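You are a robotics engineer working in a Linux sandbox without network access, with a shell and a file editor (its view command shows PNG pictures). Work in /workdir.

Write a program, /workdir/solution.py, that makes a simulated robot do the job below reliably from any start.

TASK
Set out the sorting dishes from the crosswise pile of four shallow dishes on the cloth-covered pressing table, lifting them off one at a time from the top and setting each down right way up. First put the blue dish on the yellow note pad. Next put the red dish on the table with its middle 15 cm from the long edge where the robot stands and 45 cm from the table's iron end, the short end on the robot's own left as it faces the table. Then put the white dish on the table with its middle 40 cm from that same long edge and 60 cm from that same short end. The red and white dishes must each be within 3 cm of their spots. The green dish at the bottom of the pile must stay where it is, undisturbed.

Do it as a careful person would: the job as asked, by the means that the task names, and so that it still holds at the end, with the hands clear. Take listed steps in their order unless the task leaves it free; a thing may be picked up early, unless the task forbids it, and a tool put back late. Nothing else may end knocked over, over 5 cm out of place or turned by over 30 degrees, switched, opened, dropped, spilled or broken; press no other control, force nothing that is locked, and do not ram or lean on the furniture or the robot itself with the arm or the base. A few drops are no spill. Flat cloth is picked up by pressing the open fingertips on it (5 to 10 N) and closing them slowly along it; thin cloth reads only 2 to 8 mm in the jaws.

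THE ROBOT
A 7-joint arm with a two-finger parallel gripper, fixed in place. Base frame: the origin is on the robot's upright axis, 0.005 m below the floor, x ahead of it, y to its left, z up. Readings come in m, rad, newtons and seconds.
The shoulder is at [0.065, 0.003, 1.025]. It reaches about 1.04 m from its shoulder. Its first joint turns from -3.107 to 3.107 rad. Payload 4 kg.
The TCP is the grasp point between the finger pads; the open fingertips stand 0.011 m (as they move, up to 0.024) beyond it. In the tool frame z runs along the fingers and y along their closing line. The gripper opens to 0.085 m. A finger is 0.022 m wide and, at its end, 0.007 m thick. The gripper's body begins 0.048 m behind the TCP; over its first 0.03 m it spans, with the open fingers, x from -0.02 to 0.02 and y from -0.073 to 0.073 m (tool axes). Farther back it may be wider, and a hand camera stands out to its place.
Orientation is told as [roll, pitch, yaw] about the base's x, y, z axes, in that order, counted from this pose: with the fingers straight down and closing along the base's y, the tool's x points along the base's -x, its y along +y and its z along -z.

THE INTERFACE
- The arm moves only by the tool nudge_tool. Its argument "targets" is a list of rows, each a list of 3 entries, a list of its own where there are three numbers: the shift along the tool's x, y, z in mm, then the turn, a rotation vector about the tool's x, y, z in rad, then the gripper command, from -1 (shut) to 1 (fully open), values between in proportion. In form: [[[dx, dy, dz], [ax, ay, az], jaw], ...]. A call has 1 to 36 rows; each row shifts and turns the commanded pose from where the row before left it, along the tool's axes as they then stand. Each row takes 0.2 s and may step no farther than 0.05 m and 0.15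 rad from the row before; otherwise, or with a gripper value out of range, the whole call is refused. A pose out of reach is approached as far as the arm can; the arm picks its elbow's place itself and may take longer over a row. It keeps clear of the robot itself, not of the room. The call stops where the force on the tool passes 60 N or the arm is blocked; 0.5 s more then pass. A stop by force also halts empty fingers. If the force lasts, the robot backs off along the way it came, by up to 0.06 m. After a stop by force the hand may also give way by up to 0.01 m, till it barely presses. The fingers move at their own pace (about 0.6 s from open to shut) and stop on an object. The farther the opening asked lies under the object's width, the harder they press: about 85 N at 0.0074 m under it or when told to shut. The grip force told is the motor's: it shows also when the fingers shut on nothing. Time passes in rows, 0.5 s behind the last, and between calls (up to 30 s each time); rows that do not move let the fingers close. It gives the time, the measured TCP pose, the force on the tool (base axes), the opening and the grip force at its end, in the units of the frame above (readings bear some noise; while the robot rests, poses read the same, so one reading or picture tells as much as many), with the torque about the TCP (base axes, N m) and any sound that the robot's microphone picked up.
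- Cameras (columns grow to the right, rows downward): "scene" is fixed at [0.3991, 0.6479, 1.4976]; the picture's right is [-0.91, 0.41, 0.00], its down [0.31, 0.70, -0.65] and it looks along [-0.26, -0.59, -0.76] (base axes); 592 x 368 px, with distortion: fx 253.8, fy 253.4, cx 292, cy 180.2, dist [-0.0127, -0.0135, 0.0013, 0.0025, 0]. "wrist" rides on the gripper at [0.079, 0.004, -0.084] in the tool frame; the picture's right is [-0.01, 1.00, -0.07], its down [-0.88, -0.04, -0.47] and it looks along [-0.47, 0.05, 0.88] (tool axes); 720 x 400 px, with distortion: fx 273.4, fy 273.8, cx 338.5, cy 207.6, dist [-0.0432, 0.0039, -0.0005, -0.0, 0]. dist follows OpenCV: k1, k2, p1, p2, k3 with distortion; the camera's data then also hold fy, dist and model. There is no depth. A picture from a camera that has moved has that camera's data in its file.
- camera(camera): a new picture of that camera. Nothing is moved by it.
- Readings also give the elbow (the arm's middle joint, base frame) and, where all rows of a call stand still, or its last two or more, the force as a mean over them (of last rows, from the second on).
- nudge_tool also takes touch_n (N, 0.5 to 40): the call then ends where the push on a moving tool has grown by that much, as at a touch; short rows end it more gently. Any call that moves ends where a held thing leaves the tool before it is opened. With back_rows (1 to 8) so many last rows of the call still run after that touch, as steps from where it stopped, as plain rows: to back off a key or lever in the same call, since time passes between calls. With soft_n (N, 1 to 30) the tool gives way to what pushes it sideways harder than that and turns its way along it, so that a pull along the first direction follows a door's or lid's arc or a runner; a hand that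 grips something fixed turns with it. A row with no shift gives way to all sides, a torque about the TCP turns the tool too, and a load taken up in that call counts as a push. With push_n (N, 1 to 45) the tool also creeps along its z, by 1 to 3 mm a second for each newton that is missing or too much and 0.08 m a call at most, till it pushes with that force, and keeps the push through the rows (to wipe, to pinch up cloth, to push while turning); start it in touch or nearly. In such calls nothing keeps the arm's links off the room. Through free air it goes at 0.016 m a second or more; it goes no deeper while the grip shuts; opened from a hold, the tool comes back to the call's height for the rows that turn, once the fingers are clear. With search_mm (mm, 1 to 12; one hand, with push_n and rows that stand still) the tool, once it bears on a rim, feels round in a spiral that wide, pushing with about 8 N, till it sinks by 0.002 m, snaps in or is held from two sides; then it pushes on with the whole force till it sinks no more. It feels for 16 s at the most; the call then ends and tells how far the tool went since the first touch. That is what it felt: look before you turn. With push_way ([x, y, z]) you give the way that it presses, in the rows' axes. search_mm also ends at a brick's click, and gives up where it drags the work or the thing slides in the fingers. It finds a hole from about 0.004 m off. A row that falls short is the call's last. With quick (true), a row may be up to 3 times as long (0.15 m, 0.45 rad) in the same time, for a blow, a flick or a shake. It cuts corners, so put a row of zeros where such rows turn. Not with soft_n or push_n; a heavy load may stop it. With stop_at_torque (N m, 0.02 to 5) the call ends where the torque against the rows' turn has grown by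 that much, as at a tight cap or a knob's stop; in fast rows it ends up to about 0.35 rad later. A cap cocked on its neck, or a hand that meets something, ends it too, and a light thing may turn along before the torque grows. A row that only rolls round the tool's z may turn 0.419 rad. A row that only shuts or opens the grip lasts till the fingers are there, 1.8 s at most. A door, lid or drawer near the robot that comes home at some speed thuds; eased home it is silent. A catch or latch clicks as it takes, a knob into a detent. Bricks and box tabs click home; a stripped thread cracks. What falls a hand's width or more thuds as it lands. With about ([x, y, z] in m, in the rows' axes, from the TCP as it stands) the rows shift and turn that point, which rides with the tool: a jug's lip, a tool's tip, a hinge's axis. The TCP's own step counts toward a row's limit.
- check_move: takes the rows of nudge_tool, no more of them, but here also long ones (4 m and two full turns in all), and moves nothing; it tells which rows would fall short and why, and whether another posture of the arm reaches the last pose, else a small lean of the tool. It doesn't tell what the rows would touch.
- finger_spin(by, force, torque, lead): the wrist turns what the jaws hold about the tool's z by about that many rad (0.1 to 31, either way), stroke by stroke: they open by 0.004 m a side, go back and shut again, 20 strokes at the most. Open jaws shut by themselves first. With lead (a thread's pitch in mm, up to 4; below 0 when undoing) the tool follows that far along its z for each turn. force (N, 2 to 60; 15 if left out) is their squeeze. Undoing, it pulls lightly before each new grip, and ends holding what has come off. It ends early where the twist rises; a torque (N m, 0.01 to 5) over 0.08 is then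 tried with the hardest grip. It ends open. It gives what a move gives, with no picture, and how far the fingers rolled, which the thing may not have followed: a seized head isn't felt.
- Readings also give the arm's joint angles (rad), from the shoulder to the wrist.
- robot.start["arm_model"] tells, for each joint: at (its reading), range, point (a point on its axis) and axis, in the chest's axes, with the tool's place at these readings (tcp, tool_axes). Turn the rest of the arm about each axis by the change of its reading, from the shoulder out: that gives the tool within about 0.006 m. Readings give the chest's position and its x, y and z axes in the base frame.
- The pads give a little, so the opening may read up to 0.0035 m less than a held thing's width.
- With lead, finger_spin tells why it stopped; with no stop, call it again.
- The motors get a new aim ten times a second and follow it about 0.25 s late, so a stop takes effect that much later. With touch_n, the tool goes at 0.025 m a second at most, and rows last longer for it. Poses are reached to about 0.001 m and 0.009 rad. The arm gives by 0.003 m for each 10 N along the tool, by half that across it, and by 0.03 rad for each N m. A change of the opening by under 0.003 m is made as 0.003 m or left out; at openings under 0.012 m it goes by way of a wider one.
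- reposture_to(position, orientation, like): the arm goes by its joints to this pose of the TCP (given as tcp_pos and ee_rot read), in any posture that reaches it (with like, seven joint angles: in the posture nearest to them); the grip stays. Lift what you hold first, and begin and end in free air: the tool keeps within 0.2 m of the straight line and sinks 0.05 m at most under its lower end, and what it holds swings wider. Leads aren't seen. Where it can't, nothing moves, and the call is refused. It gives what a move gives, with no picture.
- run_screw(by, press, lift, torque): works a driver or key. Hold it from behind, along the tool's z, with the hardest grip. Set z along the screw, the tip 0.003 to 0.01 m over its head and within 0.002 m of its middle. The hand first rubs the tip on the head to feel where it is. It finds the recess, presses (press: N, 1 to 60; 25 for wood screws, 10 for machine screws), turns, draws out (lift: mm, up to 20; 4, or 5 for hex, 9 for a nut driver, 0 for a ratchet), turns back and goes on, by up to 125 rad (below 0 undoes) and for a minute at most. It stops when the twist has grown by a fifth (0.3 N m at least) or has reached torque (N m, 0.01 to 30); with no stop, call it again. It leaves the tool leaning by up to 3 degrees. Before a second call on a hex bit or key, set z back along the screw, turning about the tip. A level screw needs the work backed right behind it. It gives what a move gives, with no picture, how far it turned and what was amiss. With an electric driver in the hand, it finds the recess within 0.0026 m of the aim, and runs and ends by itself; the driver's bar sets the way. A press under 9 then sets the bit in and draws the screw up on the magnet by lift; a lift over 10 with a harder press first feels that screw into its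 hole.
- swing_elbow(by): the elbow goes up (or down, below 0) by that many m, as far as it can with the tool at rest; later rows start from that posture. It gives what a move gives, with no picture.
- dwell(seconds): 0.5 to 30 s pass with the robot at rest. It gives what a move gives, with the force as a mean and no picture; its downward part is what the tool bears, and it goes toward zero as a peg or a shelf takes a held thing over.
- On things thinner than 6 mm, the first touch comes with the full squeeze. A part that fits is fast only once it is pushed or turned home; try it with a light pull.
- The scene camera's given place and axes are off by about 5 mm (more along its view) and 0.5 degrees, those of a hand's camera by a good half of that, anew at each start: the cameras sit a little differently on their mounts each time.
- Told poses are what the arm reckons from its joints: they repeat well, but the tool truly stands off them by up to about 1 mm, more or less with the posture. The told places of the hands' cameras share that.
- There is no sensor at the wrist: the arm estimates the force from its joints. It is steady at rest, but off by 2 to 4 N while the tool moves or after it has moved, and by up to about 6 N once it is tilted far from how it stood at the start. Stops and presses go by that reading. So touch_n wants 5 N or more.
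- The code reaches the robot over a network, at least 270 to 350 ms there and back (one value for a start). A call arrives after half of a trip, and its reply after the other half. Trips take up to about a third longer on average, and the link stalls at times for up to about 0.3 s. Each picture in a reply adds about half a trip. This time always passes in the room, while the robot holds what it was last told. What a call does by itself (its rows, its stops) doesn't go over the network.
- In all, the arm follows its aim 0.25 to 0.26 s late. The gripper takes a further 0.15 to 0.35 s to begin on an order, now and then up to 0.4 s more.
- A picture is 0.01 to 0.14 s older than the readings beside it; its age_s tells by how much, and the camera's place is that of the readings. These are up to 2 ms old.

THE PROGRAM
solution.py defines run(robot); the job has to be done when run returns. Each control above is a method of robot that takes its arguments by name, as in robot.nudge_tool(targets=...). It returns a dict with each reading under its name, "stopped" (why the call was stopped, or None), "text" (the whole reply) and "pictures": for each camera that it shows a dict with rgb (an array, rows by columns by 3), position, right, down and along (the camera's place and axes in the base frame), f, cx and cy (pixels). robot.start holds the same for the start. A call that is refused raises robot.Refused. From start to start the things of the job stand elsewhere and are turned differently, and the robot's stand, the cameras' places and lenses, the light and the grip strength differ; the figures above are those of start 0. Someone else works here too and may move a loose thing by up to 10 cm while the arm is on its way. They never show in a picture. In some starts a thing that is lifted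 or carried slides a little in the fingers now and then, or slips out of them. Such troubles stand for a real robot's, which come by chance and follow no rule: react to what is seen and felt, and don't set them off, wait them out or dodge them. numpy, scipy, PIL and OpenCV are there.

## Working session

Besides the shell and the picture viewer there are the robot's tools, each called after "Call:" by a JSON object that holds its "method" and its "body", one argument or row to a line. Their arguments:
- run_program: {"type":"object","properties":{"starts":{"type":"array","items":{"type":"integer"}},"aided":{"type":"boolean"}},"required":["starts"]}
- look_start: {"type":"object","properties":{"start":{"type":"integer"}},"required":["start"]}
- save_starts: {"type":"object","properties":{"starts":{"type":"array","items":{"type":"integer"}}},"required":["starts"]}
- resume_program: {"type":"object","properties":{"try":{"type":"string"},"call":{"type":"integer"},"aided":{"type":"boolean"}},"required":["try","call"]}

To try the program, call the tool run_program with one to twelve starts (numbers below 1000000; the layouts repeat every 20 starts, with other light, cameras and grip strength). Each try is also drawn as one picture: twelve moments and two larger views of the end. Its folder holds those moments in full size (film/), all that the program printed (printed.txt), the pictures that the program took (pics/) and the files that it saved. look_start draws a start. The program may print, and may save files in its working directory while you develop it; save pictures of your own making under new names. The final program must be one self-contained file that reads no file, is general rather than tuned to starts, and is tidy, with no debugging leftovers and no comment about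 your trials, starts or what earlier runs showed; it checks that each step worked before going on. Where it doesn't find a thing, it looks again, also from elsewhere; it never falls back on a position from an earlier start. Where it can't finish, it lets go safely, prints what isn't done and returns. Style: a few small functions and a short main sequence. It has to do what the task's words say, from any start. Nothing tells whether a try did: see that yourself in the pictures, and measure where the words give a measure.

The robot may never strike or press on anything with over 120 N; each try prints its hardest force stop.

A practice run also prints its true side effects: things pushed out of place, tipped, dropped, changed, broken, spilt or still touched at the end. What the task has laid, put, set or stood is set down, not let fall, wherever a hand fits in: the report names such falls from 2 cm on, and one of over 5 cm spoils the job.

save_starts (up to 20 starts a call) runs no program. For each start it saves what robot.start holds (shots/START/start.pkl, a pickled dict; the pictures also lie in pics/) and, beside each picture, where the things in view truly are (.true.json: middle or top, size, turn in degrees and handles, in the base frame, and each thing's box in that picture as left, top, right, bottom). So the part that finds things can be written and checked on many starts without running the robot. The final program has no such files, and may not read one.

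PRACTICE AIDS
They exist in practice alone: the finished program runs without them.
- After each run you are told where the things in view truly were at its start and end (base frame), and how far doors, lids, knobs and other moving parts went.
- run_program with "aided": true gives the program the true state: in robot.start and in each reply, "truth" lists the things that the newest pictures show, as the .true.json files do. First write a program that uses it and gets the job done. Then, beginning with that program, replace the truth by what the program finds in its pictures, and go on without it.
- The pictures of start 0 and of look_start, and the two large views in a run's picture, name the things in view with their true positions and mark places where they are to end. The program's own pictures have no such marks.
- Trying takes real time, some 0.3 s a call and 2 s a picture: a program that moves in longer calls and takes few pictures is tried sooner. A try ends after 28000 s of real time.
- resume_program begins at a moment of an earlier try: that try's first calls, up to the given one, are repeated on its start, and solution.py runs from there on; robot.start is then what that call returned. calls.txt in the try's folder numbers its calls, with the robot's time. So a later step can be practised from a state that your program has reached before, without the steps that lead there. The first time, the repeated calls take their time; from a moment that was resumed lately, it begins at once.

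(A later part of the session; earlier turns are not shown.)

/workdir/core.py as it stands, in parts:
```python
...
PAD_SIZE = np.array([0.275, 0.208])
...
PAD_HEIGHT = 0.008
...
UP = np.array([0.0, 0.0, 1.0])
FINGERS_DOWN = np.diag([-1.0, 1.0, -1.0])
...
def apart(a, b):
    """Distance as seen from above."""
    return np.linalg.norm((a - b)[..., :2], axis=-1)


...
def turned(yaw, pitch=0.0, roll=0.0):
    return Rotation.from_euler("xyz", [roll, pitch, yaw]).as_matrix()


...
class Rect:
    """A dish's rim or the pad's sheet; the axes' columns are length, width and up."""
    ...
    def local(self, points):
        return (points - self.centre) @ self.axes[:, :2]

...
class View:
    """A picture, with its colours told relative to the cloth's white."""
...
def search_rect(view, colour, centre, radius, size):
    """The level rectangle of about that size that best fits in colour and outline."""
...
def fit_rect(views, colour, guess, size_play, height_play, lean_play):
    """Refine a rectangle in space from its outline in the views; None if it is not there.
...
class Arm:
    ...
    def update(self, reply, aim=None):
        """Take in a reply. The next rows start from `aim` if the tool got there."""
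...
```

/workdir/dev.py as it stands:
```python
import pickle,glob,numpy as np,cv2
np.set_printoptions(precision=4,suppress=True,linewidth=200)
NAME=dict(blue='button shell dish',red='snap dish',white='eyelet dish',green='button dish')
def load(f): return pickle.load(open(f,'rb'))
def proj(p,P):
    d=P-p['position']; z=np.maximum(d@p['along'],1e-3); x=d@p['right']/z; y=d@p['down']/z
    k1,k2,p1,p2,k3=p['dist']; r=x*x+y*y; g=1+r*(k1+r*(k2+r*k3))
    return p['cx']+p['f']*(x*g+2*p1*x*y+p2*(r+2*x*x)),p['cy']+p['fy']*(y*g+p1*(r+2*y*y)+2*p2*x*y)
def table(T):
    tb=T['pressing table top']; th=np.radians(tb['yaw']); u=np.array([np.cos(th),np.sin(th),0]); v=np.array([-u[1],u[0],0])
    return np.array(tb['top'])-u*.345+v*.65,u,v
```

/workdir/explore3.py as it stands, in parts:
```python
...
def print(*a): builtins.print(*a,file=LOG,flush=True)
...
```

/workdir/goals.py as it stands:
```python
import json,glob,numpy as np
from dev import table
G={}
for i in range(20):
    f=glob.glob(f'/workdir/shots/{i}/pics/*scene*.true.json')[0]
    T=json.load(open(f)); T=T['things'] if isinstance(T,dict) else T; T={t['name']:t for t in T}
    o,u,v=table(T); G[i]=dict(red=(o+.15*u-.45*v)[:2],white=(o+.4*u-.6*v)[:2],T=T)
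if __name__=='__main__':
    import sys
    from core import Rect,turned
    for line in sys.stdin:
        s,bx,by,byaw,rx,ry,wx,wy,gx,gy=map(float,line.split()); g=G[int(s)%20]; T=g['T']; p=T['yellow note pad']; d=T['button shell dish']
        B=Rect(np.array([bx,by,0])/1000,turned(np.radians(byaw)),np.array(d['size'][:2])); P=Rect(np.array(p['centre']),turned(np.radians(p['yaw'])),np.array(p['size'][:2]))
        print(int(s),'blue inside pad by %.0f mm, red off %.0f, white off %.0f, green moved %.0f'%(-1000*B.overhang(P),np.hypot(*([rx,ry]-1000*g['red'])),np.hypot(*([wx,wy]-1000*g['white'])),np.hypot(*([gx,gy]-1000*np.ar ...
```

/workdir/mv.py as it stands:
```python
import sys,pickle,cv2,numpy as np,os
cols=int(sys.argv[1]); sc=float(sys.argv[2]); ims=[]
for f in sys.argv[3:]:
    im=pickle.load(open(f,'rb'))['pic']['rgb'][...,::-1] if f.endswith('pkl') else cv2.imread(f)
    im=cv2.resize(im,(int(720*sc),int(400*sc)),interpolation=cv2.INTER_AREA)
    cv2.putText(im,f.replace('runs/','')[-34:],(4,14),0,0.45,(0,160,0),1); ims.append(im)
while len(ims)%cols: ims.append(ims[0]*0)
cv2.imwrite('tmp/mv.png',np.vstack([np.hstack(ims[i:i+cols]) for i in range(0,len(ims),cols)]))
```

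Call:
{"method": "run_program", "body": {
  "starts": [110,111,112,113,114,115,116,117,118,119]
}}

```text
start 110: the program ran to its end; ended at 223 s after 112 calls; force stops 0; side effects: none; picture: runs/023_start110/film.png
truly, at the start (base frame, m): button shell dish middle [0.303, 0.303, 1.004], turned 142.0 degrees; yellow note pad middle [0.556, 0.118, 0.957], turned -27.0 degrees; snap dish middle [0.303, 0.303, 0.989], turned 52.0 degrees; pressing table top top [0.318, 0.515, 0.953], turned 52.0 degrees; eyelet dish middle [0.303, 0.303, 0.975], turned 142.0 degrees; button dish middle [0.303, 0.303, 0.96], turned 52.0 degrees; pencil middle [0.565, 0.473, 0.956], turned 52.0 degrees
truly, at the end (base frame, m): button shell dish middle [0.568, 0.115, 0.968], turned 142.0 degrees; yellow note pad middle [0.556, 0.118, 0.957], turned -27.0 degrees; snap dish middle [0.036, 0.483, 0.96], turned 52.0 degrees; pressing table top top [0.318, 0.515, 0.953], turned 52.0 degrees; eyelet dish middle [0.313, 0.586, 0.96], turned 142.0 degrees; pearl button middle [0.263, 0.284, 0.958], turned 52.0 degrees; pearl button middle [0.288, 0.316, 0.958], turned 52.0 degrees; pearl button middle [0.312, 0.347, 0.958], turned 52.0 degrees; button dish middle [0.303, 0.303, 0.96], turned 52.0 degrees; pearl button middle [0.294, 0.26, 0.958], turned 52.0 degrees; pearl button middle [0.319, 0.291, 0.958], turned 52.0 degrees; pearl button middle [0.344, 0.322, 0.958], turned 52.0 degrees
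The blue, red and white dishes are in their places.

start 111: the program ran to its end; ended at 223 s after 109 calls; force stops 0; side effects: none; picture: runs/023_start111/film.png
truly, at the start (base frame, m): button shell dish middle [0.374, 0.232, 1.004], turned 136.0 degrees; yellow note pad middle [0.724, 0.039, 0.958], turned 171.0 degrees; snap dish middle [0.374, 0.232, 0.99], turned 46.0 degrees; pressing table top top [0.409, 0.441, 0.954], turned 46.0 degrees; eyelet dish middle [0.374, 0.232, 0.976], turned 136.0 degrees; button dish middle [0.374, 0.232, 0.961], turned 46.0 degrees
truly, at the end (base frame, m): button shell dish middle [0.715, 0.039, 0.969], turned 93.0 degrees; yellow note pad middle [0.724, 0.039, 0.958], turned 171.0 degrees; snap dish middle [0.128, 0.434, 0.961], turned 46.0 degrees; pressing table top top [0.409, 0.441, 0.954], turned 46.0 degrees; eyelet dish middle [0.409, 0.512, 0.961], turned 136.0 degrees; pearl button middle [0.332, 0.217, 0.96], turned 46.0 degrees; pearl button middle [0.36, 0.246, 0.96], turned 46.0 degrees; pearl button middle [0.388, 0.274, 0.96], turned 46.0 degrees; button dish middle [0.374, 0.232, 0.961], turned 46.0 degrees; pearl button middle [0.361, 0.189, 0.96], turned 46.0 degrees; pearl button middle [0.389, 0.218, 0.96], turned 46.0 degrees; pearl button middle [0.416, 0.247, 0.96], turned 46.0 degrees
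The blue, red and white dishes are in their places.

start 112: the program ran to its end; ended at 219 s after 112 calls; force stops 0; side effects: none; picture: runs/023_start112/film.png
truly, at the start (base frame, m): button shell dish middle [0.339, 0.244, 0.991], turned 133.0 degrees; yellow note pad middle [0.6, -0.023, 0.947], turned 25.0 degrees; snap dish middle [0.339, 0.244, 0.977], turned 43.0 degrees; pressing table top top [0.384, 0.451, 0.943], turned 43.0 degrees; eyelet dish middle [0.339, 0.244, 0.963], turned 133.0 degrees; button dish middle [0.339, 0.244, 0.95], turned 43.0 degrees
truly, at the end (base frame, m): button shell dish middle [0.612, -0.021, 0.957], turned 134.0 degrees; yellow note pad middle [0.6, -0.023, 0.947], turned 25.0 degrees; snap dish middle [0.098, 0.462, 0.95], turned 44.0 degrees; pressing table top top [0.384, 0.451, 0.943], turned 43.0 degrees; eyelet dish middle [0.389, 0.524, 0.95], turned 134.0 degrees; pearl button middle [0.325, 0.258, 0.948], turned 43.0 degrees; pearl button middle [0.296, 0.231, 0.948], turned 43.0 degrees; pearl button middle [0.354, 0.286, 0.948], turned 43.0 degrees; button dish middle [0.339, 0.244, 0.95], turned 43.0 degrees; pearl button middle [0.352, 0.229, 0.948], turned 43.0 degrees; pearl button middle [0.323, 0.202, 0.948], turned 43.0 degrees; pearl button middle [0.382, 0.257, 0.948], turned 43.0 degrees
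truly, parts that move: table iron steam key slides from 0 (shut) to 4 (open) mm: -0 at the start, -0 to -0 on the way, -0 at the end
The blue, red and white dishes are in their places.

start 113: the program ran to its end; ended at 206 s after 108 calls; force stops 0; side effects: none; picture: runs/023_start113/film.png
truly, at the start (base frame, m): button shell dish middle [0.372, 0.292, 0.984], turned 137.0 degrees; yellow note pad middle [0.523, 0.091, 0.942], turned -3.0 degrees; snap dish middle [0.372, 0.292, 0.971], turned 47.0 degrees; pressing table top top [0.404, 0.502, 0.938], turned 47.0 degrees; eyelet dish middle [0.372, 0.292, 0.958], turned 137.0 degrees; button dish middle [0.372, 0.292, 0.945], turned 47.0 degrees
truly, at the end (base frame, m): button shell dish middle [0.535, 0.086, 0.952], turned 137.0 degrees; yellow note pad middle [0.523, 0.091, 0.942], turned -3.0 degrees; snap dish middle [0.125, 0.492, 0.945], turned 47.0 degrees; pressing table top top [0.404, 0.502, 0.938], turned 47.0 degrees; eyelet dish middle [0.403, 0.571, 0.945], turned 149.0 degrees; pearl button middle [0.358, 0.306, 0.943], turned 47.0 degrees; pearl button middle [0.331, 0.277, 0.943], turned 47.0 degrees; pearl button middle [0.385, 0.335, 0.943], turned 47.0 degrees; button dish middle [0.372, 0.292, 0.945], turned 47.0 degrees; pearl button middle [0.387, 0.279, 0.943], turned 47.0 degrees; pearl button middle [0.36, 0.249, 0.943], turned 47.0 degrees; pearl button middle [0.414, 0.308, 0.943], turned 47.0 degrees
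truly, parts that move: table iron steam key slides from 0 (shut) to 4 (open) mm: -0 at the start, -0 to -0 on the way, -0 at the end
The blue, red and white dishes are in their places.

start 114: the program ran to its end; ended at 216 s after 104 calls; force stops 0; side effects: none; picture: runs/023_start114/film.png
truly, at the start (base frame, m): button shell dish middle [0.362, 0.25, 0.995], turned 137.0 degrees; yellow note pad middle [0.635, -0.003, 0.951], turned -178.0 degrees; snap dish middle [0.362, 0.25, 0.981], turned 47.0 degrees; pressing table top top [0.393, 0.46, 0.947], turned 47.0 degrees; eyelet dish middle [0.362, 0.25, 0.967], turned 137.0 degrees; button dish middle [0.362, 0.25, 0.954], turned 47.0 degrees
truly, at the end (base frame, m): button shell dish middle [0.679, -0.007, 0.962], turned 138.0 degrees; yellow note pad middle [0.635, -0.003, 0.951], turned -178.0 degrees; snap dish middle [0.112, 0.449, 0.954], turned 47.0 degrees; pressing table top top [0.393, 0.46, 0.947], turned 47.0 degrees; eyelet dish middle [0.395, 0.527, 0.954], turned 138.0 degrees; pearl button middle [0.32, 0.234, 0.952], turned 47.0 degrees; pearl button middle [0.347, 0.264, 0.952], turned 47.0 degrees; pearl button middle [0.374, 0.293, 0.952], turned 47.0 degrees; button dish middle [0.362, 0.25, 0.954], turned 47.0 degrees; pearl button middle [0.35, 0.207, 0.952], turned 47.0 degrees; pearl button middle [0.377, 0.237, 0.952], turned 47.0 degrees; pearl button middle [0.404, 0.266, 0.952], turned 47.0 degrees
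truly, parts that move: table iron steam key slides from 0 (shut) to 4 (open) mm: -0 at the start, -0 to -0 on the way, -0 at the end
The blue, red and white dishes are in their places.

start 115: the program ran to its end; ended at 208 s after 105 calls; force stops 0; side effects: none; picture: runs/023_start115/film.png
truly, at the start (base frame, m): button shell dish middle [0.345, 0.234, 0.989], turned 132.0 degrees; yellow note pad middle [0.701, 0.186, 0.944], turned -152.0 degrees; snap dish middle [0.345, 0.234, 0.975], turned 42.0 degrees; pressing table top top [0.395, 0.441, 0.94], turned 42.0 degrees; eyelet dish middle [0.345, 0.234, 0.961], turned 132.0 degrees; button dish middle [0.345, 0.234, 0.947], turned 42.0 degrees; pencil middle [0.642, 0.367, 0.943], turned 42.0 degrees
truly, at the end (base frame, m): button shell dish middle [0.698, 0.18, 0.954], turned 106.0 degrees; yellow note pad middle [0.701, 0.186, 0.944], turned -152.0 degrees; snap dish middle [0.113, 0.462, 0.947], turned 42.0 degrees; pressing table top top [0.395, 0.441, 0.94], turned 42.0 degrees; eyelet dish middle [0.403, 0.513, 0.947], turned 133.0 degrees; pearl button middle [0.332, 0.249, 0.945], turned 42.0 degrees; pearl button middle [0.302, 0.222, 0.945], turned 42.0 degrees; pearl button middle [0.361, 0.276, 0.945], turned 42.0 degrees; button dish middle [0.345, 0.234, 0.947], turned 42.0 degrees; pearl button middle [0.358, 0.219, 0.945], turned 42.0 degrees; pearl button middle [0.329, 0.193, 0.945], turned 42.0 degrees; pearl button middle [0.388, 0.246, 0.945], turned 42.0 degrees
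truly, parts that move: table iron steam key slides from 0 (shut) to 4 (open) mm: -0 at the start, -0 to -0 on the way, -0 at the end
The blue, red and white dishes are in their places.

start 116: the program ran to its end; ended at 212 s after 105 calls; force stops 0; side effects: none; picture: runs/023_start116/film.png
truly, at the start (base frame, m): button shell dish middle [0.369, 0.224, 0.999], turned 130.0 degrees; yellow note pad middle [0.684, 0.035, 0.952], turned 73.0 degrees; snap dish middle [0.369, 0.224, 0.984], turned 40.0 degrees; pressing table top top [0.424, 0.428, 0.948], turned 40.0 degrees; eyelet dish middle [0.369, 0.224, 0.97], turned 130.0 degrees; button dish middle [0.369, 0.224, 0.956], turned 40.0 degrees
truly, at the end (base frame, m): button shell dish middle [0.691, 0.043, 0.964], turned 130.0 degrees; yellow note pad middle [0.684, 0.035, 0.952], turned 73.0 degrees; snap dish middle [0.141, 0.453, 0.956], turned 40.0 degrees; pressing table top top [0.424, 0.428, 0.948], turned 40.0 degrees; eyelet dish middle [0.432, 0.502, 0.956], turned 131.0 degrees; pearl button middle [0.356, 0.239, 0.954], turned 40.0 degrees; pearl button middle [0.325, 0.213, 0.954], turned 40.0 degrees; pearl button middle [0.386, 0.265, 0.954], turned 40.0 degrees; button dish middle [0.369, 0.224, 0.956], turned 40.0 degrees; pearl button middle [0.382, 0.208, 0.954], turned 40.0 degrees; pearl button middle [0.351, 0.182, 0.954], turned 40.0 degrees; pearl button middle [0.412, 0.234, 0.954], turned 40.0 degrees
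The blue, red and white dishes are in their places.

start 117: the program ran to its end; ended at 223 s after 112 calls; force stops 0; side effects: none; picture: runs/023_start117/film.png
truly, at the start (base frame, m): button shell dish middle [0.359, 0.246, 1.0], turned 138.0 degrees; yellow note pad middle [0.616, 0.093, 0.955], turned -28.0 degrees; snap dish middle [0.359, 0.246, 0.986], turned 48.0 degrees; pressing table top top [0.388, 0.456, 0.951], turned 48.0 degrees; eyelet dish middle [0.359, 0.246, 0.972], turned 138.0 degrees; pearl button middle [0.317, 0.23, 0.957], turned 48.0 degrees; button dish middle [0.359, 0.246, 0.958], turned 48.0 degrees
truly, at the end (base frame, m): button shell dish middle [0.632, 0.082, 0.966], turned 138.0 degrees; yellow note pad middle [0.616, 0.093, 0.955], turned -28.0 degrees; snap dish middle [0.107, 0.442, 0.958], turned 48.0 degrees; pressing table top top [0.388, 0.456, 0.951], turned 48.0 degrees; eyelet dish middle [0.39, 0.525, 0.958], turned 138.0 degrees; pearl button middle [0.318, 0.23, 0.957], turned 48.0 degrees; pearl button middle [0.344, 0.259, 0.957], turned 48.0 degrees; pearl button middle [0.371, 0.289, 0.957], turned 48.0 degrees; button dish middle [0.359, 0.246, 0.958], turned 48.0 degrees; pearl button middle [0.347, 0.203, 0.957], turned 48.0 degrees; pearl button middle [0.374, 0.232, 0.957], turned 48.0 degrees; pearl button middle [0.401, 0.262, 0.957], turned 48.0 degrees; table iron steam key middle [0.221, 0.793, 1.108], slid to -0.0 (shut 0.0, open 0.004)
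truly, parts that move: table iron steam key slides from 0 (shut) to 4 (open) mm: -0 at the start, -0 to -0 on the way, -0 at the end
The blue, red and white dishes are in their places.

start 118: the program ran to its end; ended at 302 s after 135 calls; force stops 0; side effects: none; picture: runs/023_start118/film.png
truly, at the start (base frame, m): button shell dish middle [0.364, 0.189, 0.987], turned 130.0 degrees; yellow note pad middle [0.634, -0.094, 0.945], turned 59.0 degrees; snap dish middle [0.364, 0.189, 0.974], turned 40.0 degrees; pressing table top top [0.421, 0.394, 0.94], turned 40.0 degrees; eyelet dish middle [0.364, 0.189, 0.96], turned 130.0 degrees; button dish middle [0.364, 0.189, 0.947], turned 40.0 degrees
truly, at the end (base frame, m): button shell dish middle [0.644, -0.086, 0.955], turned 129.0 degrees; yellow note pad middle [0.634, -0.094, 0.945], turned 59.0 degrees; snap dish middle [0.14, 0.423, 0.947], turned 39.0 degrees; pressing table top top [0.421, 0.394, 0.94], turned 40.0 degrees; eyelet dish middle [0.427, 0.466, 0.947], turned 130.0 degrees; pearl button middle [0.32, 0.179, 0.946], turned 40.0 degrees; pearl button middle [0.351, 0.205, 0.946], turned 40.0 degrees; pearl button middle [0.382, 0.23, 0.946], turned 40.0 degrees; button dish middle [0.364, 0.189, 0.947], turned 40.0 degrees; pearl button middle [0.346, 0.148, 0.946], turned 40.0 degrees; pearl button middle [0.377, 0.174, 0.946], turned 40.0 degrees; pearl button middle [0.407, 0.2, 0.946], turned 40.0 degrees
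truly, parts that move: table iron steam key slides from 0 (shut) to 4 (open) mm: -0 at the start, -0 to -0 on the way, -0 at the end
The blue, red and white dishes are in their places.

start 119: the program ran to its end; ended at 209 s after 100 calls; force stops 0; side effects: none; picture: runs/023_start119/film.png
truly, at the start (base frame, m): button shell dish middle [0.349, 0.34, 0.986], turned 140.0 degrees; yellow note pad middle [0.543, 0.186, 0.94], turned -16.0 degrees; snap dish middle [0.349, 0.34, 0.972], turned 50.0 degrees; pressing table top top [0.369, 0.551, 0.936], turned 50.0 degrees; eyelet dish middle [0.349, 0.34, 0.958], turned 140.0 degrees; pearl button middle [0.308, 0.322, 0.942], turned 50.0 degrees; button dish middle [0.349, 0.34, 0.943], turned 50.0 degrees
truly, at the end (base frame, m): button shell dish middle [0.554, 0.184, 0.951], turned 141.0 degrees; yellow note pad middle [0.543, 0.186, 0.94], turned -16.0 degrees; snap dish middle [0.087, 0.527, 0.943], turned 49.0 degrees; pressing table top top [0.369, 0.551, 0.936], turned 50.0 degrees; eyelet dish middle [0.368, 0.622, 0.943], turned 154.0 degrees; pearl button middle [0.309, 0.322, 0.942], turned 50.0 degrees; pearl button middle [0.334, 0.353, 0.942], turned 50.0 degrees; pearl button middle [0.36, 0.384, 0.942], turned 50.0 degrees; button dish middle [0.349, 0.34, 0.943], turned 50.0 degrees; pearl button middle [0.339, 0.297, 0.942], turned 50.0 degrees; pearl button middle [0.365, 0.327, 0.942], turned 50.0 degrees; pearl button middle [0.39, 0.358, 0.942], turned 50.0 degrees; table iron steam key middle [0.187, 0.88, 1.093], slid to -0.0 (shut 0.0, open 0.004)
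truly, parts that move: table iron steam key slides from 0 (shut) to 4 (open) mm: -0 at the start, -0 to -0 on the way, -0 at the end
The blue, red and white dishes are in their places.
```

```bash
cd /workdir && python goals.py <<EOF
110 568 115 142 36 483 313 586 303 303
111 715 39 93 128 434 409 512 374 232
112 612 -21 134 98 462 389 524 339 244
113 535 86 137 125 492 403 571 372 292
114 679 -7 138 112 449 395 527 362 250
115 698 180 106 113 462 403 513 345 234
116 691 43 130 141 453 432 502 369 224
117 632 82 138 107 442 390 525 359 246
118 644 -86 129 140 423 427 466 364 189
119 554 184 141 87 527 368 622 349 340
EOF
cut -c1-150 runs/023_start118/calls.txt | sed -n 20,140p; ls runs/023_start114 runs/023_start114/pics
```

```text
110 blue inside pad by 40 mm, red off 5, white off 3, green moved 0
111 blue inside pad by 28 mm, red off 6, white off 4, green moved 0
112 blue inside pad by 20 mm, red off 7, white off 2, green moved 0
113 blue inside pad by 19 mm, red off 4, white off 6, green moved 0
114 blue inside pad by 32 mm, red off 5, white off 7, green moved 0
115 blue inside pad by 26 mm, red off 4, white off 2, green moved 0
116 blue inside pad by 24 mm, red off 6, white off 2, green moved 1
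117 blue inside pad by 46 mm, red off 3, white off 6, green moved 0
118 blue inside pad by 27 mm, red off 3, white off 4, green moved 0
119 blue inside pad by 36 mm, red off 5, white off 4, green moved 0
20 40.5 s camera
21 42.5 s reposture_to
22 43.0 s camera
23 49.9 s reposture_to
24 51.9 s nudge_tool
25 52.3 s camera
26 53.8 s nudge_tool
27 58.5 s nudge_tool
28 59.7 s nudge_tool
29 61.4 s nudge_tool
30 63.0 s nudge_tool
31 68.2 s nudge_tool
32 72.8 s nudge_tool
33 73.9 s nudge_tool
34 75.6 s nudge_tool
35 77.1 s nudge_tool
36 78.7 s nudge_tool
37 80.7 s nudge_tool
38 89.1 s reposture_to
39 89.5 s camera
40 91.2 s reposture_to
41 91.6 s camera
42 100.7 s reposture_to
43 102.4 s nudge_tool
44 102.8 s camera
45 104.3 s nudge_tool
46 109.8 s nudge_tool
47 110.9 s nudge_tool
48 112.4 s nudge_tool
49 113.9 s nudge_tool
50 115.0 s nudge_tool
51 115.9 s nudge_tool
52 117.7 s nudge_tool
53 119.1 s nudge_tool
54 121.1 s nudge_tool
55 129.4 s reposture_to
56 129.8 s camera
57 131.5 s reposture_to
58 131.9 s camera
59 140.9 s reposture_to
60 143.3 s nudge_tool
61 143.7 s camera
62 145.2 s nudge_tool
63 150.4 s nudge_tool
64 151.7 s nudge_tool
65 153.4 s nudge_tool
66 154.8 s nudge_tool
67 156.0 s nudge_tool
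68 160.7 s nudge_tool
69 161.8 s nudge_tool
70 164.3 s nudge_tool
71 165.8 s nudge_tool
72 167.1 s nudge_tool
73 169.0 s nudge_tool
74 177.3 s reposture_to
75 177.7 s camera
76 179.4 s reposture_to
77 179.8 s camera
78 182.8 s reposture_to
79 183.2 s camera
80 185.1 s reposture_to
81 185.5 s camera
82 189.9 s reposture_to
83 190.3 s camera
84 192.3 s reposture_to
85 192.7 s camera
86 195.4 s reposture_to
87 197.4 s nudge_tool
88 197.8 s camera
89 199.4 s nudge_tool
90 204.6 s nudge_tool
91 205.7 s nudge_tool
92 207.4 s nudge_tool
93 208.9 s nudge_tool
94 213.2 s nudge_tool
95 217.9 s nudge_tool
96 219.3 s nudge_tool
97 220.9 s nudge_tool
98 222.6 s nudge_tool
99 226.1 s reposture_to
100 226.5 s camera
101 228.4 s reposture_to
102 228.7 s camera
103 233.0 s reposture_to
104 233.5 s camera
105 236.0 s reposture_to
106 236.3 s camera
107 244.6 s reposture_to
108 246.4 s nudge_tool
109 247.0 s camera
110 248.6 s nudge_tool
111 253.9 s nudge_tool
112 255.1 s nudge_tool
113 256.5 s nudge_tool
114 258.0 s nudge_tool
115 262.1 s nudge_tool
116 267.3 s nudge_tool
117 268.9 s nudge_tool
118 270.2 s nudge_tool
119 271.9 s nudge_tool
120 277.0 s reposture_to
121 277.4 s camera
122 279.2 s reposture_to
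123 279.6 s camera
124 284.2 s reposture_to
125 284.6 s camera
126 286.5 s reposture_to
127 286.9 s camera
128 289.9 s reposture_to
129 290.4 s camera
130 292.2 s reposture_to
131 292.6 s camera
132 298.4 s reposture_to
133 298.8 s camera
134 300.8 s reposture_to
135 301.2 s camera
runs/023_start114:
calls.txt
film
film.png
pics
printed.txt
solution.py

runs/023_start114/pics:
000_scene.json
000_scene.png
000_wrist.json
000_wrist.png
003_wrist.json
003_wrist.png
005_wrist.json
005_wrist.png
008_wrist.json
008_wrist.png
010_wrist.json
010_wrist.png
013_wrist.json
013_wrist.png
016_wrist.json
016_wrist.png
018_wrist.json
018_wrist.png
021_wrist.json
021_wrist.png
023_wrist.json
023_wrist.png
026_wrist.json
026_wrist.png
028_wrist.json
028_wrist.png
032_wrist.json
032_wrist.png
048_wrist.json
048_wrist.png
050_wrist.json
050_wrist.png
053_wrist.json
053_wrist.png
055_wrist.json
055_wrist.png
058_wrist.json
058_wrist.png
060_wrist.json
060_wrist.png
064_wrist.json
064_wrist.png
084_wrist.json
084_wrist.png
086_wrist.json
086_wrist.png
089_wrist.json
089_wrist.png
091_wrist.json
091_wrist.png
095_wrist.json
095_wrist.png
109_wrist.json
109_wrist.png
112_wrist.json
112_wrist.png
114_wrist.json
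114_wrist.png
116_wrist.json
116_wrist.png
119_wrist.json
119_wrist.png
121_wrist.json
121_wrist.png
127_wrist.json
127_wrist.png
129_wrist.json
129_wrist.png
```

View /workdir/runs/023_start114/film.png

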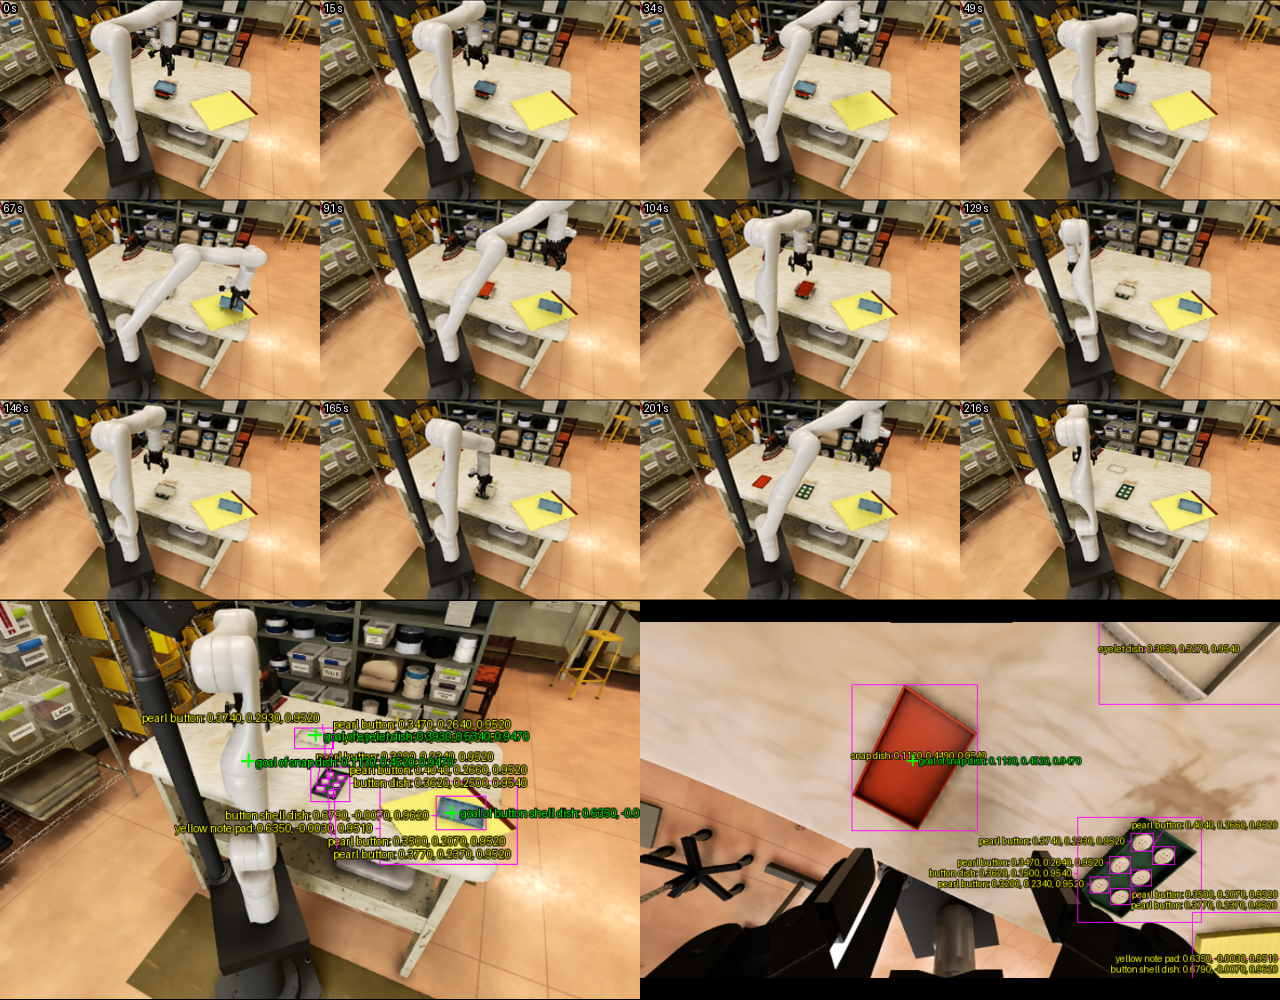

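```bash
cd /workdir && cat runs/023_start114/pics/021_wrist.json | head -c 900; echo; cut -c1-100 runs/023_start114/calls.txt | sed -n 1,50p; python mv.py 2 0.9 runs/023_start114/pics/0{16,18,21,23,53,55}_wrist.png; sed -n 336,386p core.py
```

```text
{"position": [0.6246, 0.1764, 1.3317], "right": [0.3257, -0.9448, 0.0371], "down": [-0.9288, -0.3124, 0.1993], "along": [-0.1767, -0.0995, -0.9792], "f": 245.2, "cx": 366.3, "cy": 208.2, "fy": 245.5, "dist": [-0.0136, 0.0255, 0.0015, 0.0017, 0], "model": "radial", "age_s": 0.05}
1 8.3 s reposture_to
2 8.7 s camera
3 11.2 s reposture_to
4 11.6 s camera
5 14.7 s reposture_to
6 15.1 s camera
7 16.9 s reposture_to
8 17.3 s camera
9 20.0 s reposture_to
10 20.3 s camera
11 25.1 s reposture_to
12 25.4 s camera
13 27.3 s reposture_to
14 27.6 s camera
15 33.6 s reposture_to
16 33.9 s camera
17 35.6 s reposture_to
18 35.9 s camera
19 39.6 s reposture_to
20 40.0 s camera
21 41.8 s reposture_to
22 42.2 s camera
23 49.2 s reposture_to
24 51.1 s nudge_tool
25 51.4 s camera
26 52.9 s nudge_tool
27 58.0 s nudge_tool
28 59.0 s nudge_tool
29 60.7 s nudge_tool
30 62.1 s nudge_tool
31 67.2 s nudge_tool
32 72.9 s nudge_tool
33 74.3 s nudge_tool
34 75.8 s nudge_tool
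35 77.5 s nudge_tool
36 85.8 s reposture_to
37 86.1 s camera
38 87.8 s reposture_to
39 88.1 s camera
40 91.3 s reposture_to
41 91.6 s camera
42 93.2 s reposture_to
43 93.6 s camera
44 97.7 s reposture_to
45 98.1 s camera
46 100.7 s reposture_to
47 101.0 s camera
48 104.3 s reposture_to
49 106.0 s nudge_tool
50 106.4 s camera
        return joints, at_ease

    def jaw(self):
        return 2 * self.opening / FULL_OPENING - 1

    def grip(self, opening):
        self.opening = opening
        self.update(self.robot.nudge_tool(targets=[[[0, 0, 0], [0, 0, 0], self.jaw()]]), self.aim)

    def glide(self, path, axes=None, step=0.02, **options):
        """Follow straight lines through the points while turning to `axes`; True if it got there."""
        tcp, now = self.aim
        corners = np.vstack([tcp, path])
        way = np.r_[0, np.cumsum(np.linalg.norm(np.diff(corners, axis=0), axis=1))]
        first, last = self.angles(tcp, now), self.angles(corners[-1], now if axes is None else axes)
        count = int(max(way[-1] / step, np.abs(last - first).sum() / 0.11)) + 1
        for shares in np.array_split(np.arange(1, count + 1) / count, (count + 35) // 36):
            rows = []
            for share in shares:
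                then = turned(*(first + share * (last - first))) @ FINGERS_DOWN
                place = np.array([np.interp(share * way[-1], way, c) for c in corners.T])
                shift = self.within_reach(place, then) - tcp
                turn = Rotation.from_matrix(now.T @ then).as_rotvec()
                rows.append([(1000 * shift @ now).tolist(), turn.tolist(), self.jaw()])
                tcp, now = tcp + shift, then
            if not self.update(self.robot.nudge_tool(targets=rows, **options), (tcp, now)):
                return False
        return True

    def feel(self, target):
        """Creep toward the target; True if something was touched on the way."""
        return not self.glide(target, step=0.001, touch_n=TOUCH_N)

    def reposture(self, tcp, axes):
        try:
            reply = self.robot.reposture_to(position=tcp.tolist(),
                                            orientation=wrap(self.angles(tcp, axes))[::-1].tolist(),
                                            like=self.posture(tcp, axes)[0].tolist())
        except self.robot.Refused:
            return False
        return self.update(reply, (tcp, axes))

    def travel(self, tcp, axes):
        """Go through free air by the joints; failing that, stretch the arm out first, so that
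        its elbow comes away from the robot's mast, and go on by the joints or in a line."""
        tcp = self.within_reach(tcp, axes)
        if self.reposture(tcp, axes):
            return True
        outward = bearing(self.tcp - self.shoulder)
        hand = turned(outward - np.pi, 0.2) @ FINGERS_DOWN
        stretched = at_height(self.shoulder + 0.56 * heading(outward), self.tcp[2])
```

View /workdir/tmp/mv.png

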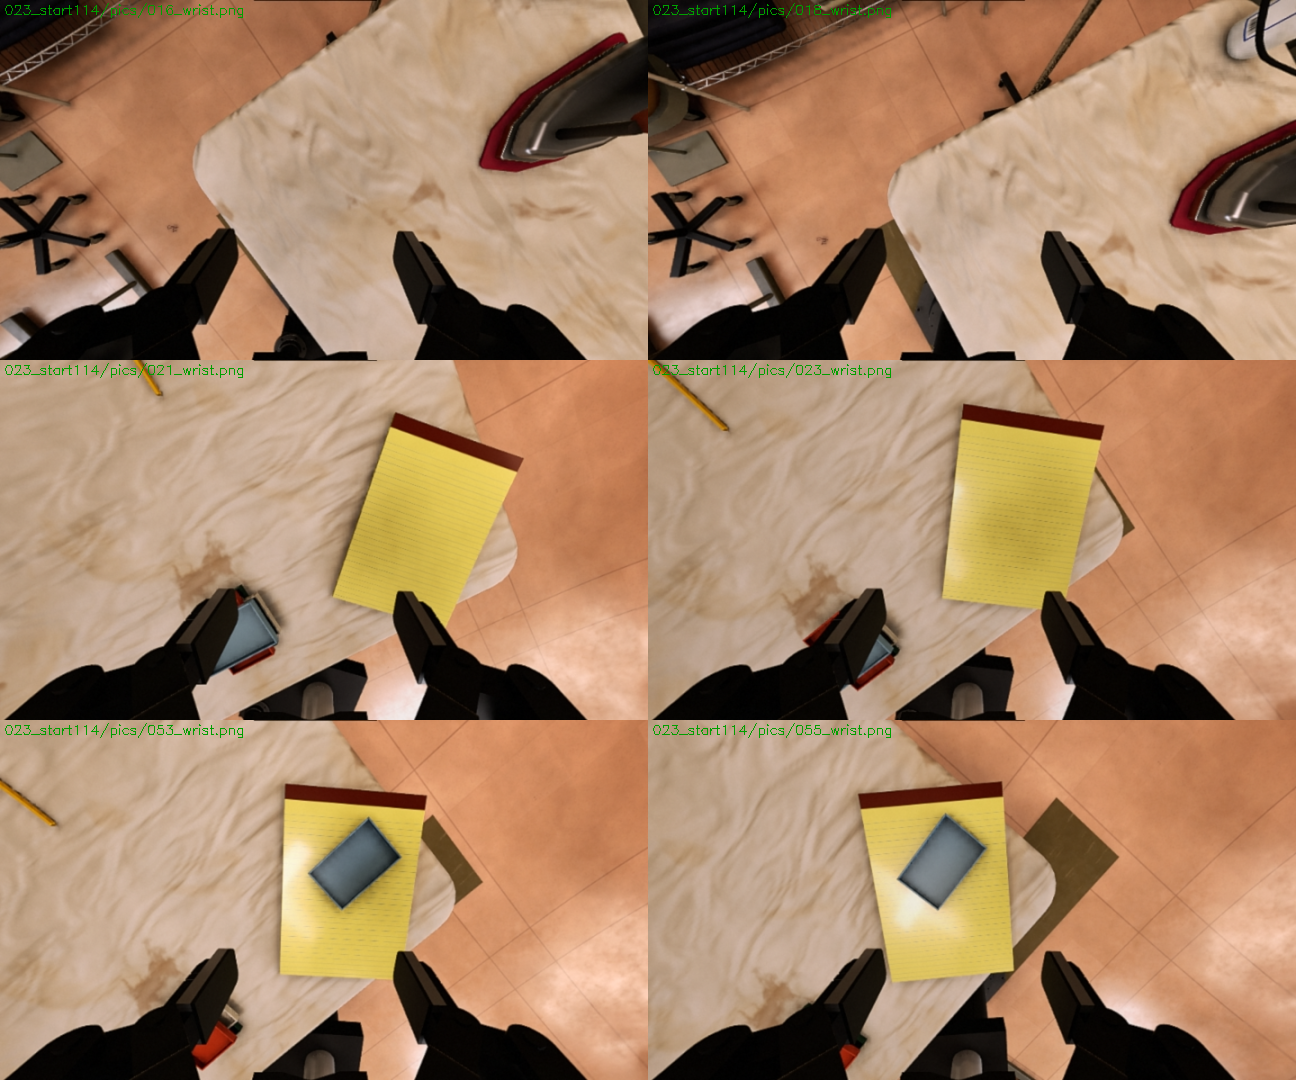

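Call:
{"method": "save_starts", "body": {
  "starts": [100,101,102,103,104,105,106,107,108,109,110,111,112,113,114,115,116,117,118,119]
}}

```text
shots/100: start.pkl, pics/000_scene.true.json, pics/000_wrist.true.json
shots/101: start.pkl, pics/000_scene.true.json, pics/000_wrist.true.json
shots/102: start.pkl, pics/000_scene.true.json, pics/000_wrist.true.json
shots/103: start.pkl, pics/000_scene.true.json, pics/000_wrist.true.json
shots/104: start.pkl, pics/000_scene.true.json, pics/000_wrist.true.json
shots/105: start.pkl, pics/000_scene.true.json, pics/000_wrist.true.json
shots/106: start.pkl, pics/000_scene.true.json, pics/000_wrist.true.json
shots/107: start.pkl, pics/000_scene.true.json, pics/000_wrist.true.json
shots/108: start.pkl, pics/000_scene.true.json, pics/000_wrist.true.json
shots/109: start.pkl, pics/000_scene.true.json, pics/000_wrist.true.json
shots/110: start.pkl, pics/000_scene.true.json, pics/000_wrist.true.json
shots/111: start.pkl, pics/000_scene.true.json, pics/000_wrist.true.json
shots/112: start.pkl, pics/000_scene.true.json, pics/000_wrist.true.json
shots/113: start.pkl, pics/000_scene.true.json, pics/000_wrist.true.json
shots/114: start.pkl, pics/000_scene.true.json, pics/000_wrist.true.json
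shots/115: start.pkl, pics/000_scene.true.json, pics/000_wrist.true.json
shots/116: start.pkl, pics/000_scene.true.json, pics/000_wrist.true.json
shots/117: start.pkl, pics/000_scene.true.json, pics/000_wrist.true.json
shots/118: start.pkl, pics/000_scene.true.json, pics/000_wrist.true.json
shots/119: start.pkl, pics/000_scene.true.json, pics/000_wrist.true.json
```

```bash
cd /workdir && ls; cat dev.py | head -60
```

```text
core.py
core_v7.py
coredbg.py
dev.py
drop.py
exp_kick.py
explore2.py
explore3.py
goals.py
log.txt
mont.py
mv.py
off1.py
off2.py
off3.py
off4.py
padshift.py
pics
runs
shots
solution.py
start0
suffix.py
tab.py
tmp
import pickle,glob,numpy as np,cv2
np.set_printoptions(precision=4,suppress=True,linewidth=200)
NAME=dict(blue='button shell dish',red='snap dish',white='eyelet dish',green='button dish')
def load(f): return pickle.load(open(f,'rb'))
def proj(p,P):
    d=P-p['position']; z=np.maximum(d@p['along'],1e-3); x=d@p['right']/z; y=d@p['down']/z
    k1,k2,p1,p2,k3=p['dist']; r=x*x+y*y; g=1+r*(k1+r*(k2+r*k3))
    return p['cx']+p['f']*(x*g+2*p1*x*y+p2*(r+2*x*x)),p['cy']+p['fy']*(y*g+p1*(r+2*y*y)+2*p2*x*y)
def table(T):
    tb=T['pressing table top']; th=np.radians(tb['yaw']); u=np.array([np.cos(th),np.sin(th),0]); v=np.array([-u[1],u[0],0])
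    return np.array(tb['top'])-u*.345+v*.65,u,v
```

```bash
cd /workdir && cat > replay.py <<'EOF'
import json,glob,pickle,sys,numpy as np
from PIL import Image
from core import *
from dev import table
np.set_printoptions(precision=4,suppress=True,linewidth=200)
def truth(s):
    T={}
    for f in glob.glob(f'shots/{s}/pics/*.true.json'):
        t=json.load(open(f)); t=t['things'] if isinstance(t,dict) else t
        T.update({x['name']:x for x in t})
    return T
def view(s,f,width=0.085):
    st=pickle.load(open(f'shots/{s}/start.pkl','rb')); w=st['pictures']['wrist']
    A=turned(*st['ee_rot'][::-1])@FINGERS_DOWN
    lens=(w['position']-np.array(st['tcp_pos']))@A; C=A.T@np.column_stack([w[k] for k in('right','down','along')])
    p={k:(np.array(v) if isinstance(v,list) else v) for k,v in json.load(open(f[:-4]+'.json')).items()}
    p['rgb']=np.array(Image.open(f).convert('RGB'))
    ax=np.column_stack([p[k] for k in('right','down','along')])@C.T
    return View(p,(p['position']-ax@lens,ax,width))
if __name__=='__main__':
  for s in range(100,120):
    T=truth(s); p=T['yellow note pad']; o,u,v=table(T)
    fs=sorted(glob.glob(f'runs/02[23]_start{s}/pics/*wrist.png'))[1:]
    place=o+.27*u-1.05*v+PAD_HEIGHT*UP
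    vs=[view(s,f) for f in fs[:14]]
    idx=[i for i,w in enumerate(vs) if i>=6 and apart(w.eye,place)<0.2][:2]
    views=[vs[i] for i in idx]
    print(s,'table',T['pressing table top']['size'],'pad',p['centre'],p['size'],p['yaw'],idx)
    for w in views:
        g=search_rect(w,'yellow',place,.25,PAD_SIZE)
        fits=[g and fit_rect([e],'yellow',g,.02,1e-4,1e-4) for e in views]
        P=Rect(np.array(p['centre']),turned(np.radians(p['yaw'])),np.array(p['size'][:2]))
        print('   ',[None if r is None else (np.round(1000*P.local(r.centre)).tolist(),np.round(1000*r.size).tolist()) for r in [g]+fits])
EOF
python replay.py
```

```text
100 table [0.66, 1.26] pad [0.734, 0.031, 0.954] [0.315, 0.22, 0.008] 52.0 [7, 8]
    [([21.0, -5.0], [275.0, 208.0]), ([18.0, 1.0], [282.0, 211.0]), ([16.0, -0.0], [282.0, 212.0])]
    [([17.0, -5.0], [275.0, 208.0]), ([18.0, 1.0], [282.0, 211.0]), ([16.0, -0.0], [282.0, 212.0])]
101 table [0.66, 1.26] pad [0.575, -0.338, 0.94] [0.283, 0.198, 0.008] 50.0 [7, 8]
    [([9.0, -5.0], [275.0, 208.0]), ([10.0, -3.0], [259.0, 193.0]), ([10.0, -3.0], [259.0, 193.0])]
    [([7.0, -1.0], [275.0, 208.0]), ([10.0, -3.0], [259.0, 193.0]), ([10.0, -3.0], [259.0, 193.0])]
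102 table [0.66, 1.26] pad [0.622, 0.081, 0.956] [0.291, 0.203, 0.008] 118.0 [7, 8]
    [([10.0, 3.0], [275.0, 208.0]), ([8.0, 1.0], [264.0, 202.0]), ([9.0, 1.0], [263.0, 198.0])]
    [([8.0, 2.0], [275.0, 208.0]), ([8.0, 1.0], [264.0, 201.0]), ([9.0, 1.0], [263.0, 198.0])]
103 table [0.66, 1.26] pad [0.699, 0.225, 0.95] [0.286, 0.2, 0.008] 112.0 [7, 8]
    [([9.0, -4.0], [275.0, 208.0]), ([11.0, -8.0], [259.0, 208.0]), ([10.0, -0.0], [259.0, 193.0])]
    [([9.0, 2.0], [275.0, 208.0]), ([11.0, -0.0], [260.0, 193.0]), ([10.0, -0.0], [259.0, 193.0])]
104 table [0.66, 1.26] pad [0.732, 0.065, 0.954] [0.319, 0.224, 0.009] -31.0 [7, 8]
    [([21.0, -4.0], [275.0, 208.0]), ([9.0, 1.0], [276.0, 222.0]), ([8.0, 2.0], [276.0, 223.0])]
    [([2.0, 2.0], [275.0, 208.0]), ([8.0, 1.0], [275.0, 222.0]), ([7.0, 2.0], [275.0, 223.0])]
105 table [0.66, 1.26] pad [0.581, 0.077, 0.95] [0.302, 0.212, 0.008] -52.0 [7, 8]
    [([5.0, 1.0], [275.0, 208.0]), ([10.0, 2.0], [277.0, 208.0]), ([10.0, 3.0], [278.0, 210.0])]
    [([15.0, -4.0], [275.0, 208.0]), ([10.0, 2.0], [278.0, 208.0]), ([10.0, 4.0], [278.0, 210.0])]
106 table [0.66, 1.26] pad [0.741, -0.077, 0.953] [0.296, 0.207, 0.008] -156.0 [7, 8]
    [([7.0, 8.0], [275.0, 208.0]), ([12.0, 4.0], [271.0, 203.0]), ([12.0, 3.0], [270.0, 203.0])]
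    [([10.0, 3.0], [275.0, 208.0]), ([12.0, 4.0], [271.0, 204.0]), ([12.0, 3.0], [270.0, 203.0])]
107 table [0.66, 1.26] pad [0.702, -0.079, 0.94] [0.303, 0.212, 0.008] -64.0 [7, 8]
    [([14.0, 11.0], [275.0, 208.0]), ([16.0, 5.0], [279.0, 208.0]), ([16.0, 5.0], [281.0, 211.0])]
    [([23.0, -2.0], [275.0, 208.0]), ([16.0, 5.0], [279.0, 209.0]), ([16.0, 5.0], [281.0, 211.0])]
108 table [0.66, 1.26] pad [0.685, 0.027, 0.947] [0.282, 0.197, 0.008] -124.0 [7, 8]
    [([15.0, 3.0], [275.0, 208.0]), ([14.0, 2.0], [259.0, 193.0]), ([14.0, 1.0], [258.0, 193.0])]
    [([16.0, 3.0], [275.0, 208.0]), ([14.0, 2.0], [259.0, 194.0]), ([14.0, 1.0], [258.0, 193.0])]
109 table [0.66, 1.26] pad [0.601, 0.011, 0.953] [0.319, 0.224, 0.009] -103.0 [7, 8]
    [([9.0, 6.0], [275.0, 208.0]), ([11.0, 1.0], [288.0, 216.0]), ([12.0, -0.0], [288.0, 215.0])]
    [([6.0, 4.0], [275.0, 208.0]), ([11.0, 1.0], [288.0, 216.0]), ([12.0, 0.0], [287.0, 216.0])]
110 table [0.66, 1.26] pad [0.556, 0.118, 0.957] [0.29, 0.203, 0.008] -27.0 [7, 8]
    [([11.0, 2.0], [275.0, 208.0]), ([11.0, 2.0], [266.0, 199.0]), ([10.0, 3.0], [266.0, 200.0])]
    [([11.0, 2.0], [275.0, 208.0]), ([11.0, 2.0], [266.0, 199.0]), ([10.0, 3.0], [266.0, 200.0])]
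111 table [0.66, 1.26] pad [0.724, 0.039, 0.958] [0.28, 0.196, 0.007] 171.0 [7, 8]
    [([6.0, 5.0], [275.0, 208.0]), ([10.0, -0.0], [254.0, 191.0]), ([-0.0, 1.0], [275.0, 191.0])]
    [([10.0, 7.0], [275.0, 208.0]), ([10.0, 0.0], [254.0, 191.0]), ([0.0, 1.0], [274.0, 191.0])]
112 table [0.66, 1.26] pad [0.6, -0.023, 0.947] [0.29, 0.203, 0.008] 25.0 [7, 8]
    [([15.0, 2.0], [275.0, 208.0]), ([10.0, 1.0], [275.0, 197.0]), ([10.0, 0.0], [275.0, 197.0])]
    [([15.0, 1.0], [275.0, 208.0]), ([10.0, 1.0], [275.0, 197.0]), ([10.0, 0.0], [275.0, 197.0])]
113 table [0.66, 1.26] pad [0.523, 0.091, 0.942] [0.284, 0.199, 0.008] -3.0 [7, 8]
    [([14.0, 2.0], [275.0, 208.0]), ([12.0, -1.0], [259.0, 194.0]), ([4.0, -1.0], [274.0, 197.0])]
    [([14.0, -2.0], [275.0, 208.0]), ([11.0, -1.0], [259.0, 194.0]), ([4.0, -0.0], [274.0, 196.0])]
114 table [0.66, 1.26] pad [0.635, -0.003, 0.951] [0.324, 0.227, 0.009] -178.0 [7, 8]
    [([13.0, -4.0], [275.0, 208.0]), ([10.0, 3.0], [293.0, 222.0]), ([11.0, 3.0], [295.0, 223.0])]
    [([-4.0, 3.0], [275.0, 208.0]), ([-3.0, 3.0], [268.0, 222.0]), ([11.0, 3.0], [295.0, 222.0])]
115 table [0.66, 1.26] pad [0.701, 0.186, 0.944] [0.294, 0.206, 0.008] -152.0 [7, 8]
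    [([5.0, 4.0], [275.0, 208.0]), ([2.0, 1.0], [275.0, 200.0]), ([6.0, 2.0], [267.0, 200.0])]
    [([9.0, 4.0], [275.0, 208.0]), ([2.0, 1.0], [274.0, 199.0]), ([6.0, 2.0], [267.0, 200.0])]
116 table [0.66, 1.26] pad [0.684, 0.035, 0.952] [0.312, 0.219, 0.008] 73.0 [7, 8]
    [([13.0, -9.0], [275.0, 208.0]), ([14.0, -3.0], [284.0, 213.0]), ([14.0, -3.0], [285.0, 213.0])]
    [([13.0, -5.0], [275.0, 208.0]), ([14.0, -3.0], [284.0, 213.0]), ([14.0, -3.0], [285.0, 213.0])]
117 table [0.66, 1.26] pad [0.616, 0.093, 0.955] [0.297, 0.208, 0.008] -28.0 [7, 8]
    [([21.0, -7.0], [275.0, 208.0]), ([16.0, -3.0], [274.0, 206.0]), ([15.0, -2.0], [273.0, 206.0])]
    [([21.0, 2.0], [275.0, 208.0]), ([16.0, -3.0], [274.0, 206.0]), ([15.0, -2.0], [274.0, 206.0])]
118 table [0.66, 1.26] pad [0.634, -0.094, 0.945] [0.316, 0.221, 0.008] 59.0 [7, 8]
    [([18.0, -4.0], [275.0, 208.0]), ([15.0, -2.0], [286.0, 214.0]), ([14.0, -2.0], [286.0, 214.0])]
    [([12.0, -6.0], [275.0, 208.0]), ([15.0, -1.0], [285.0, 214.0]), ([14.0, -2.0], [286.0, 215.0])]
119 table [0.66, 1.26] pad [0.543, 0.186, 0.94] [0.29, 0.203, 0.008] -16.0 [7, 8]
    [([12.0, 4.0], [275.0, 208.0]), ([11.0, 2.0], [262.0, 197.0]), ([12.0, 3.0], [262.0, 198.0])]
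    [([12.0, 4.0], [275.0, 208.0]), ([11.0, 2.0], [262.0, 197.0]), ([12.0, 3.0], [262.0, 198.0])]
```

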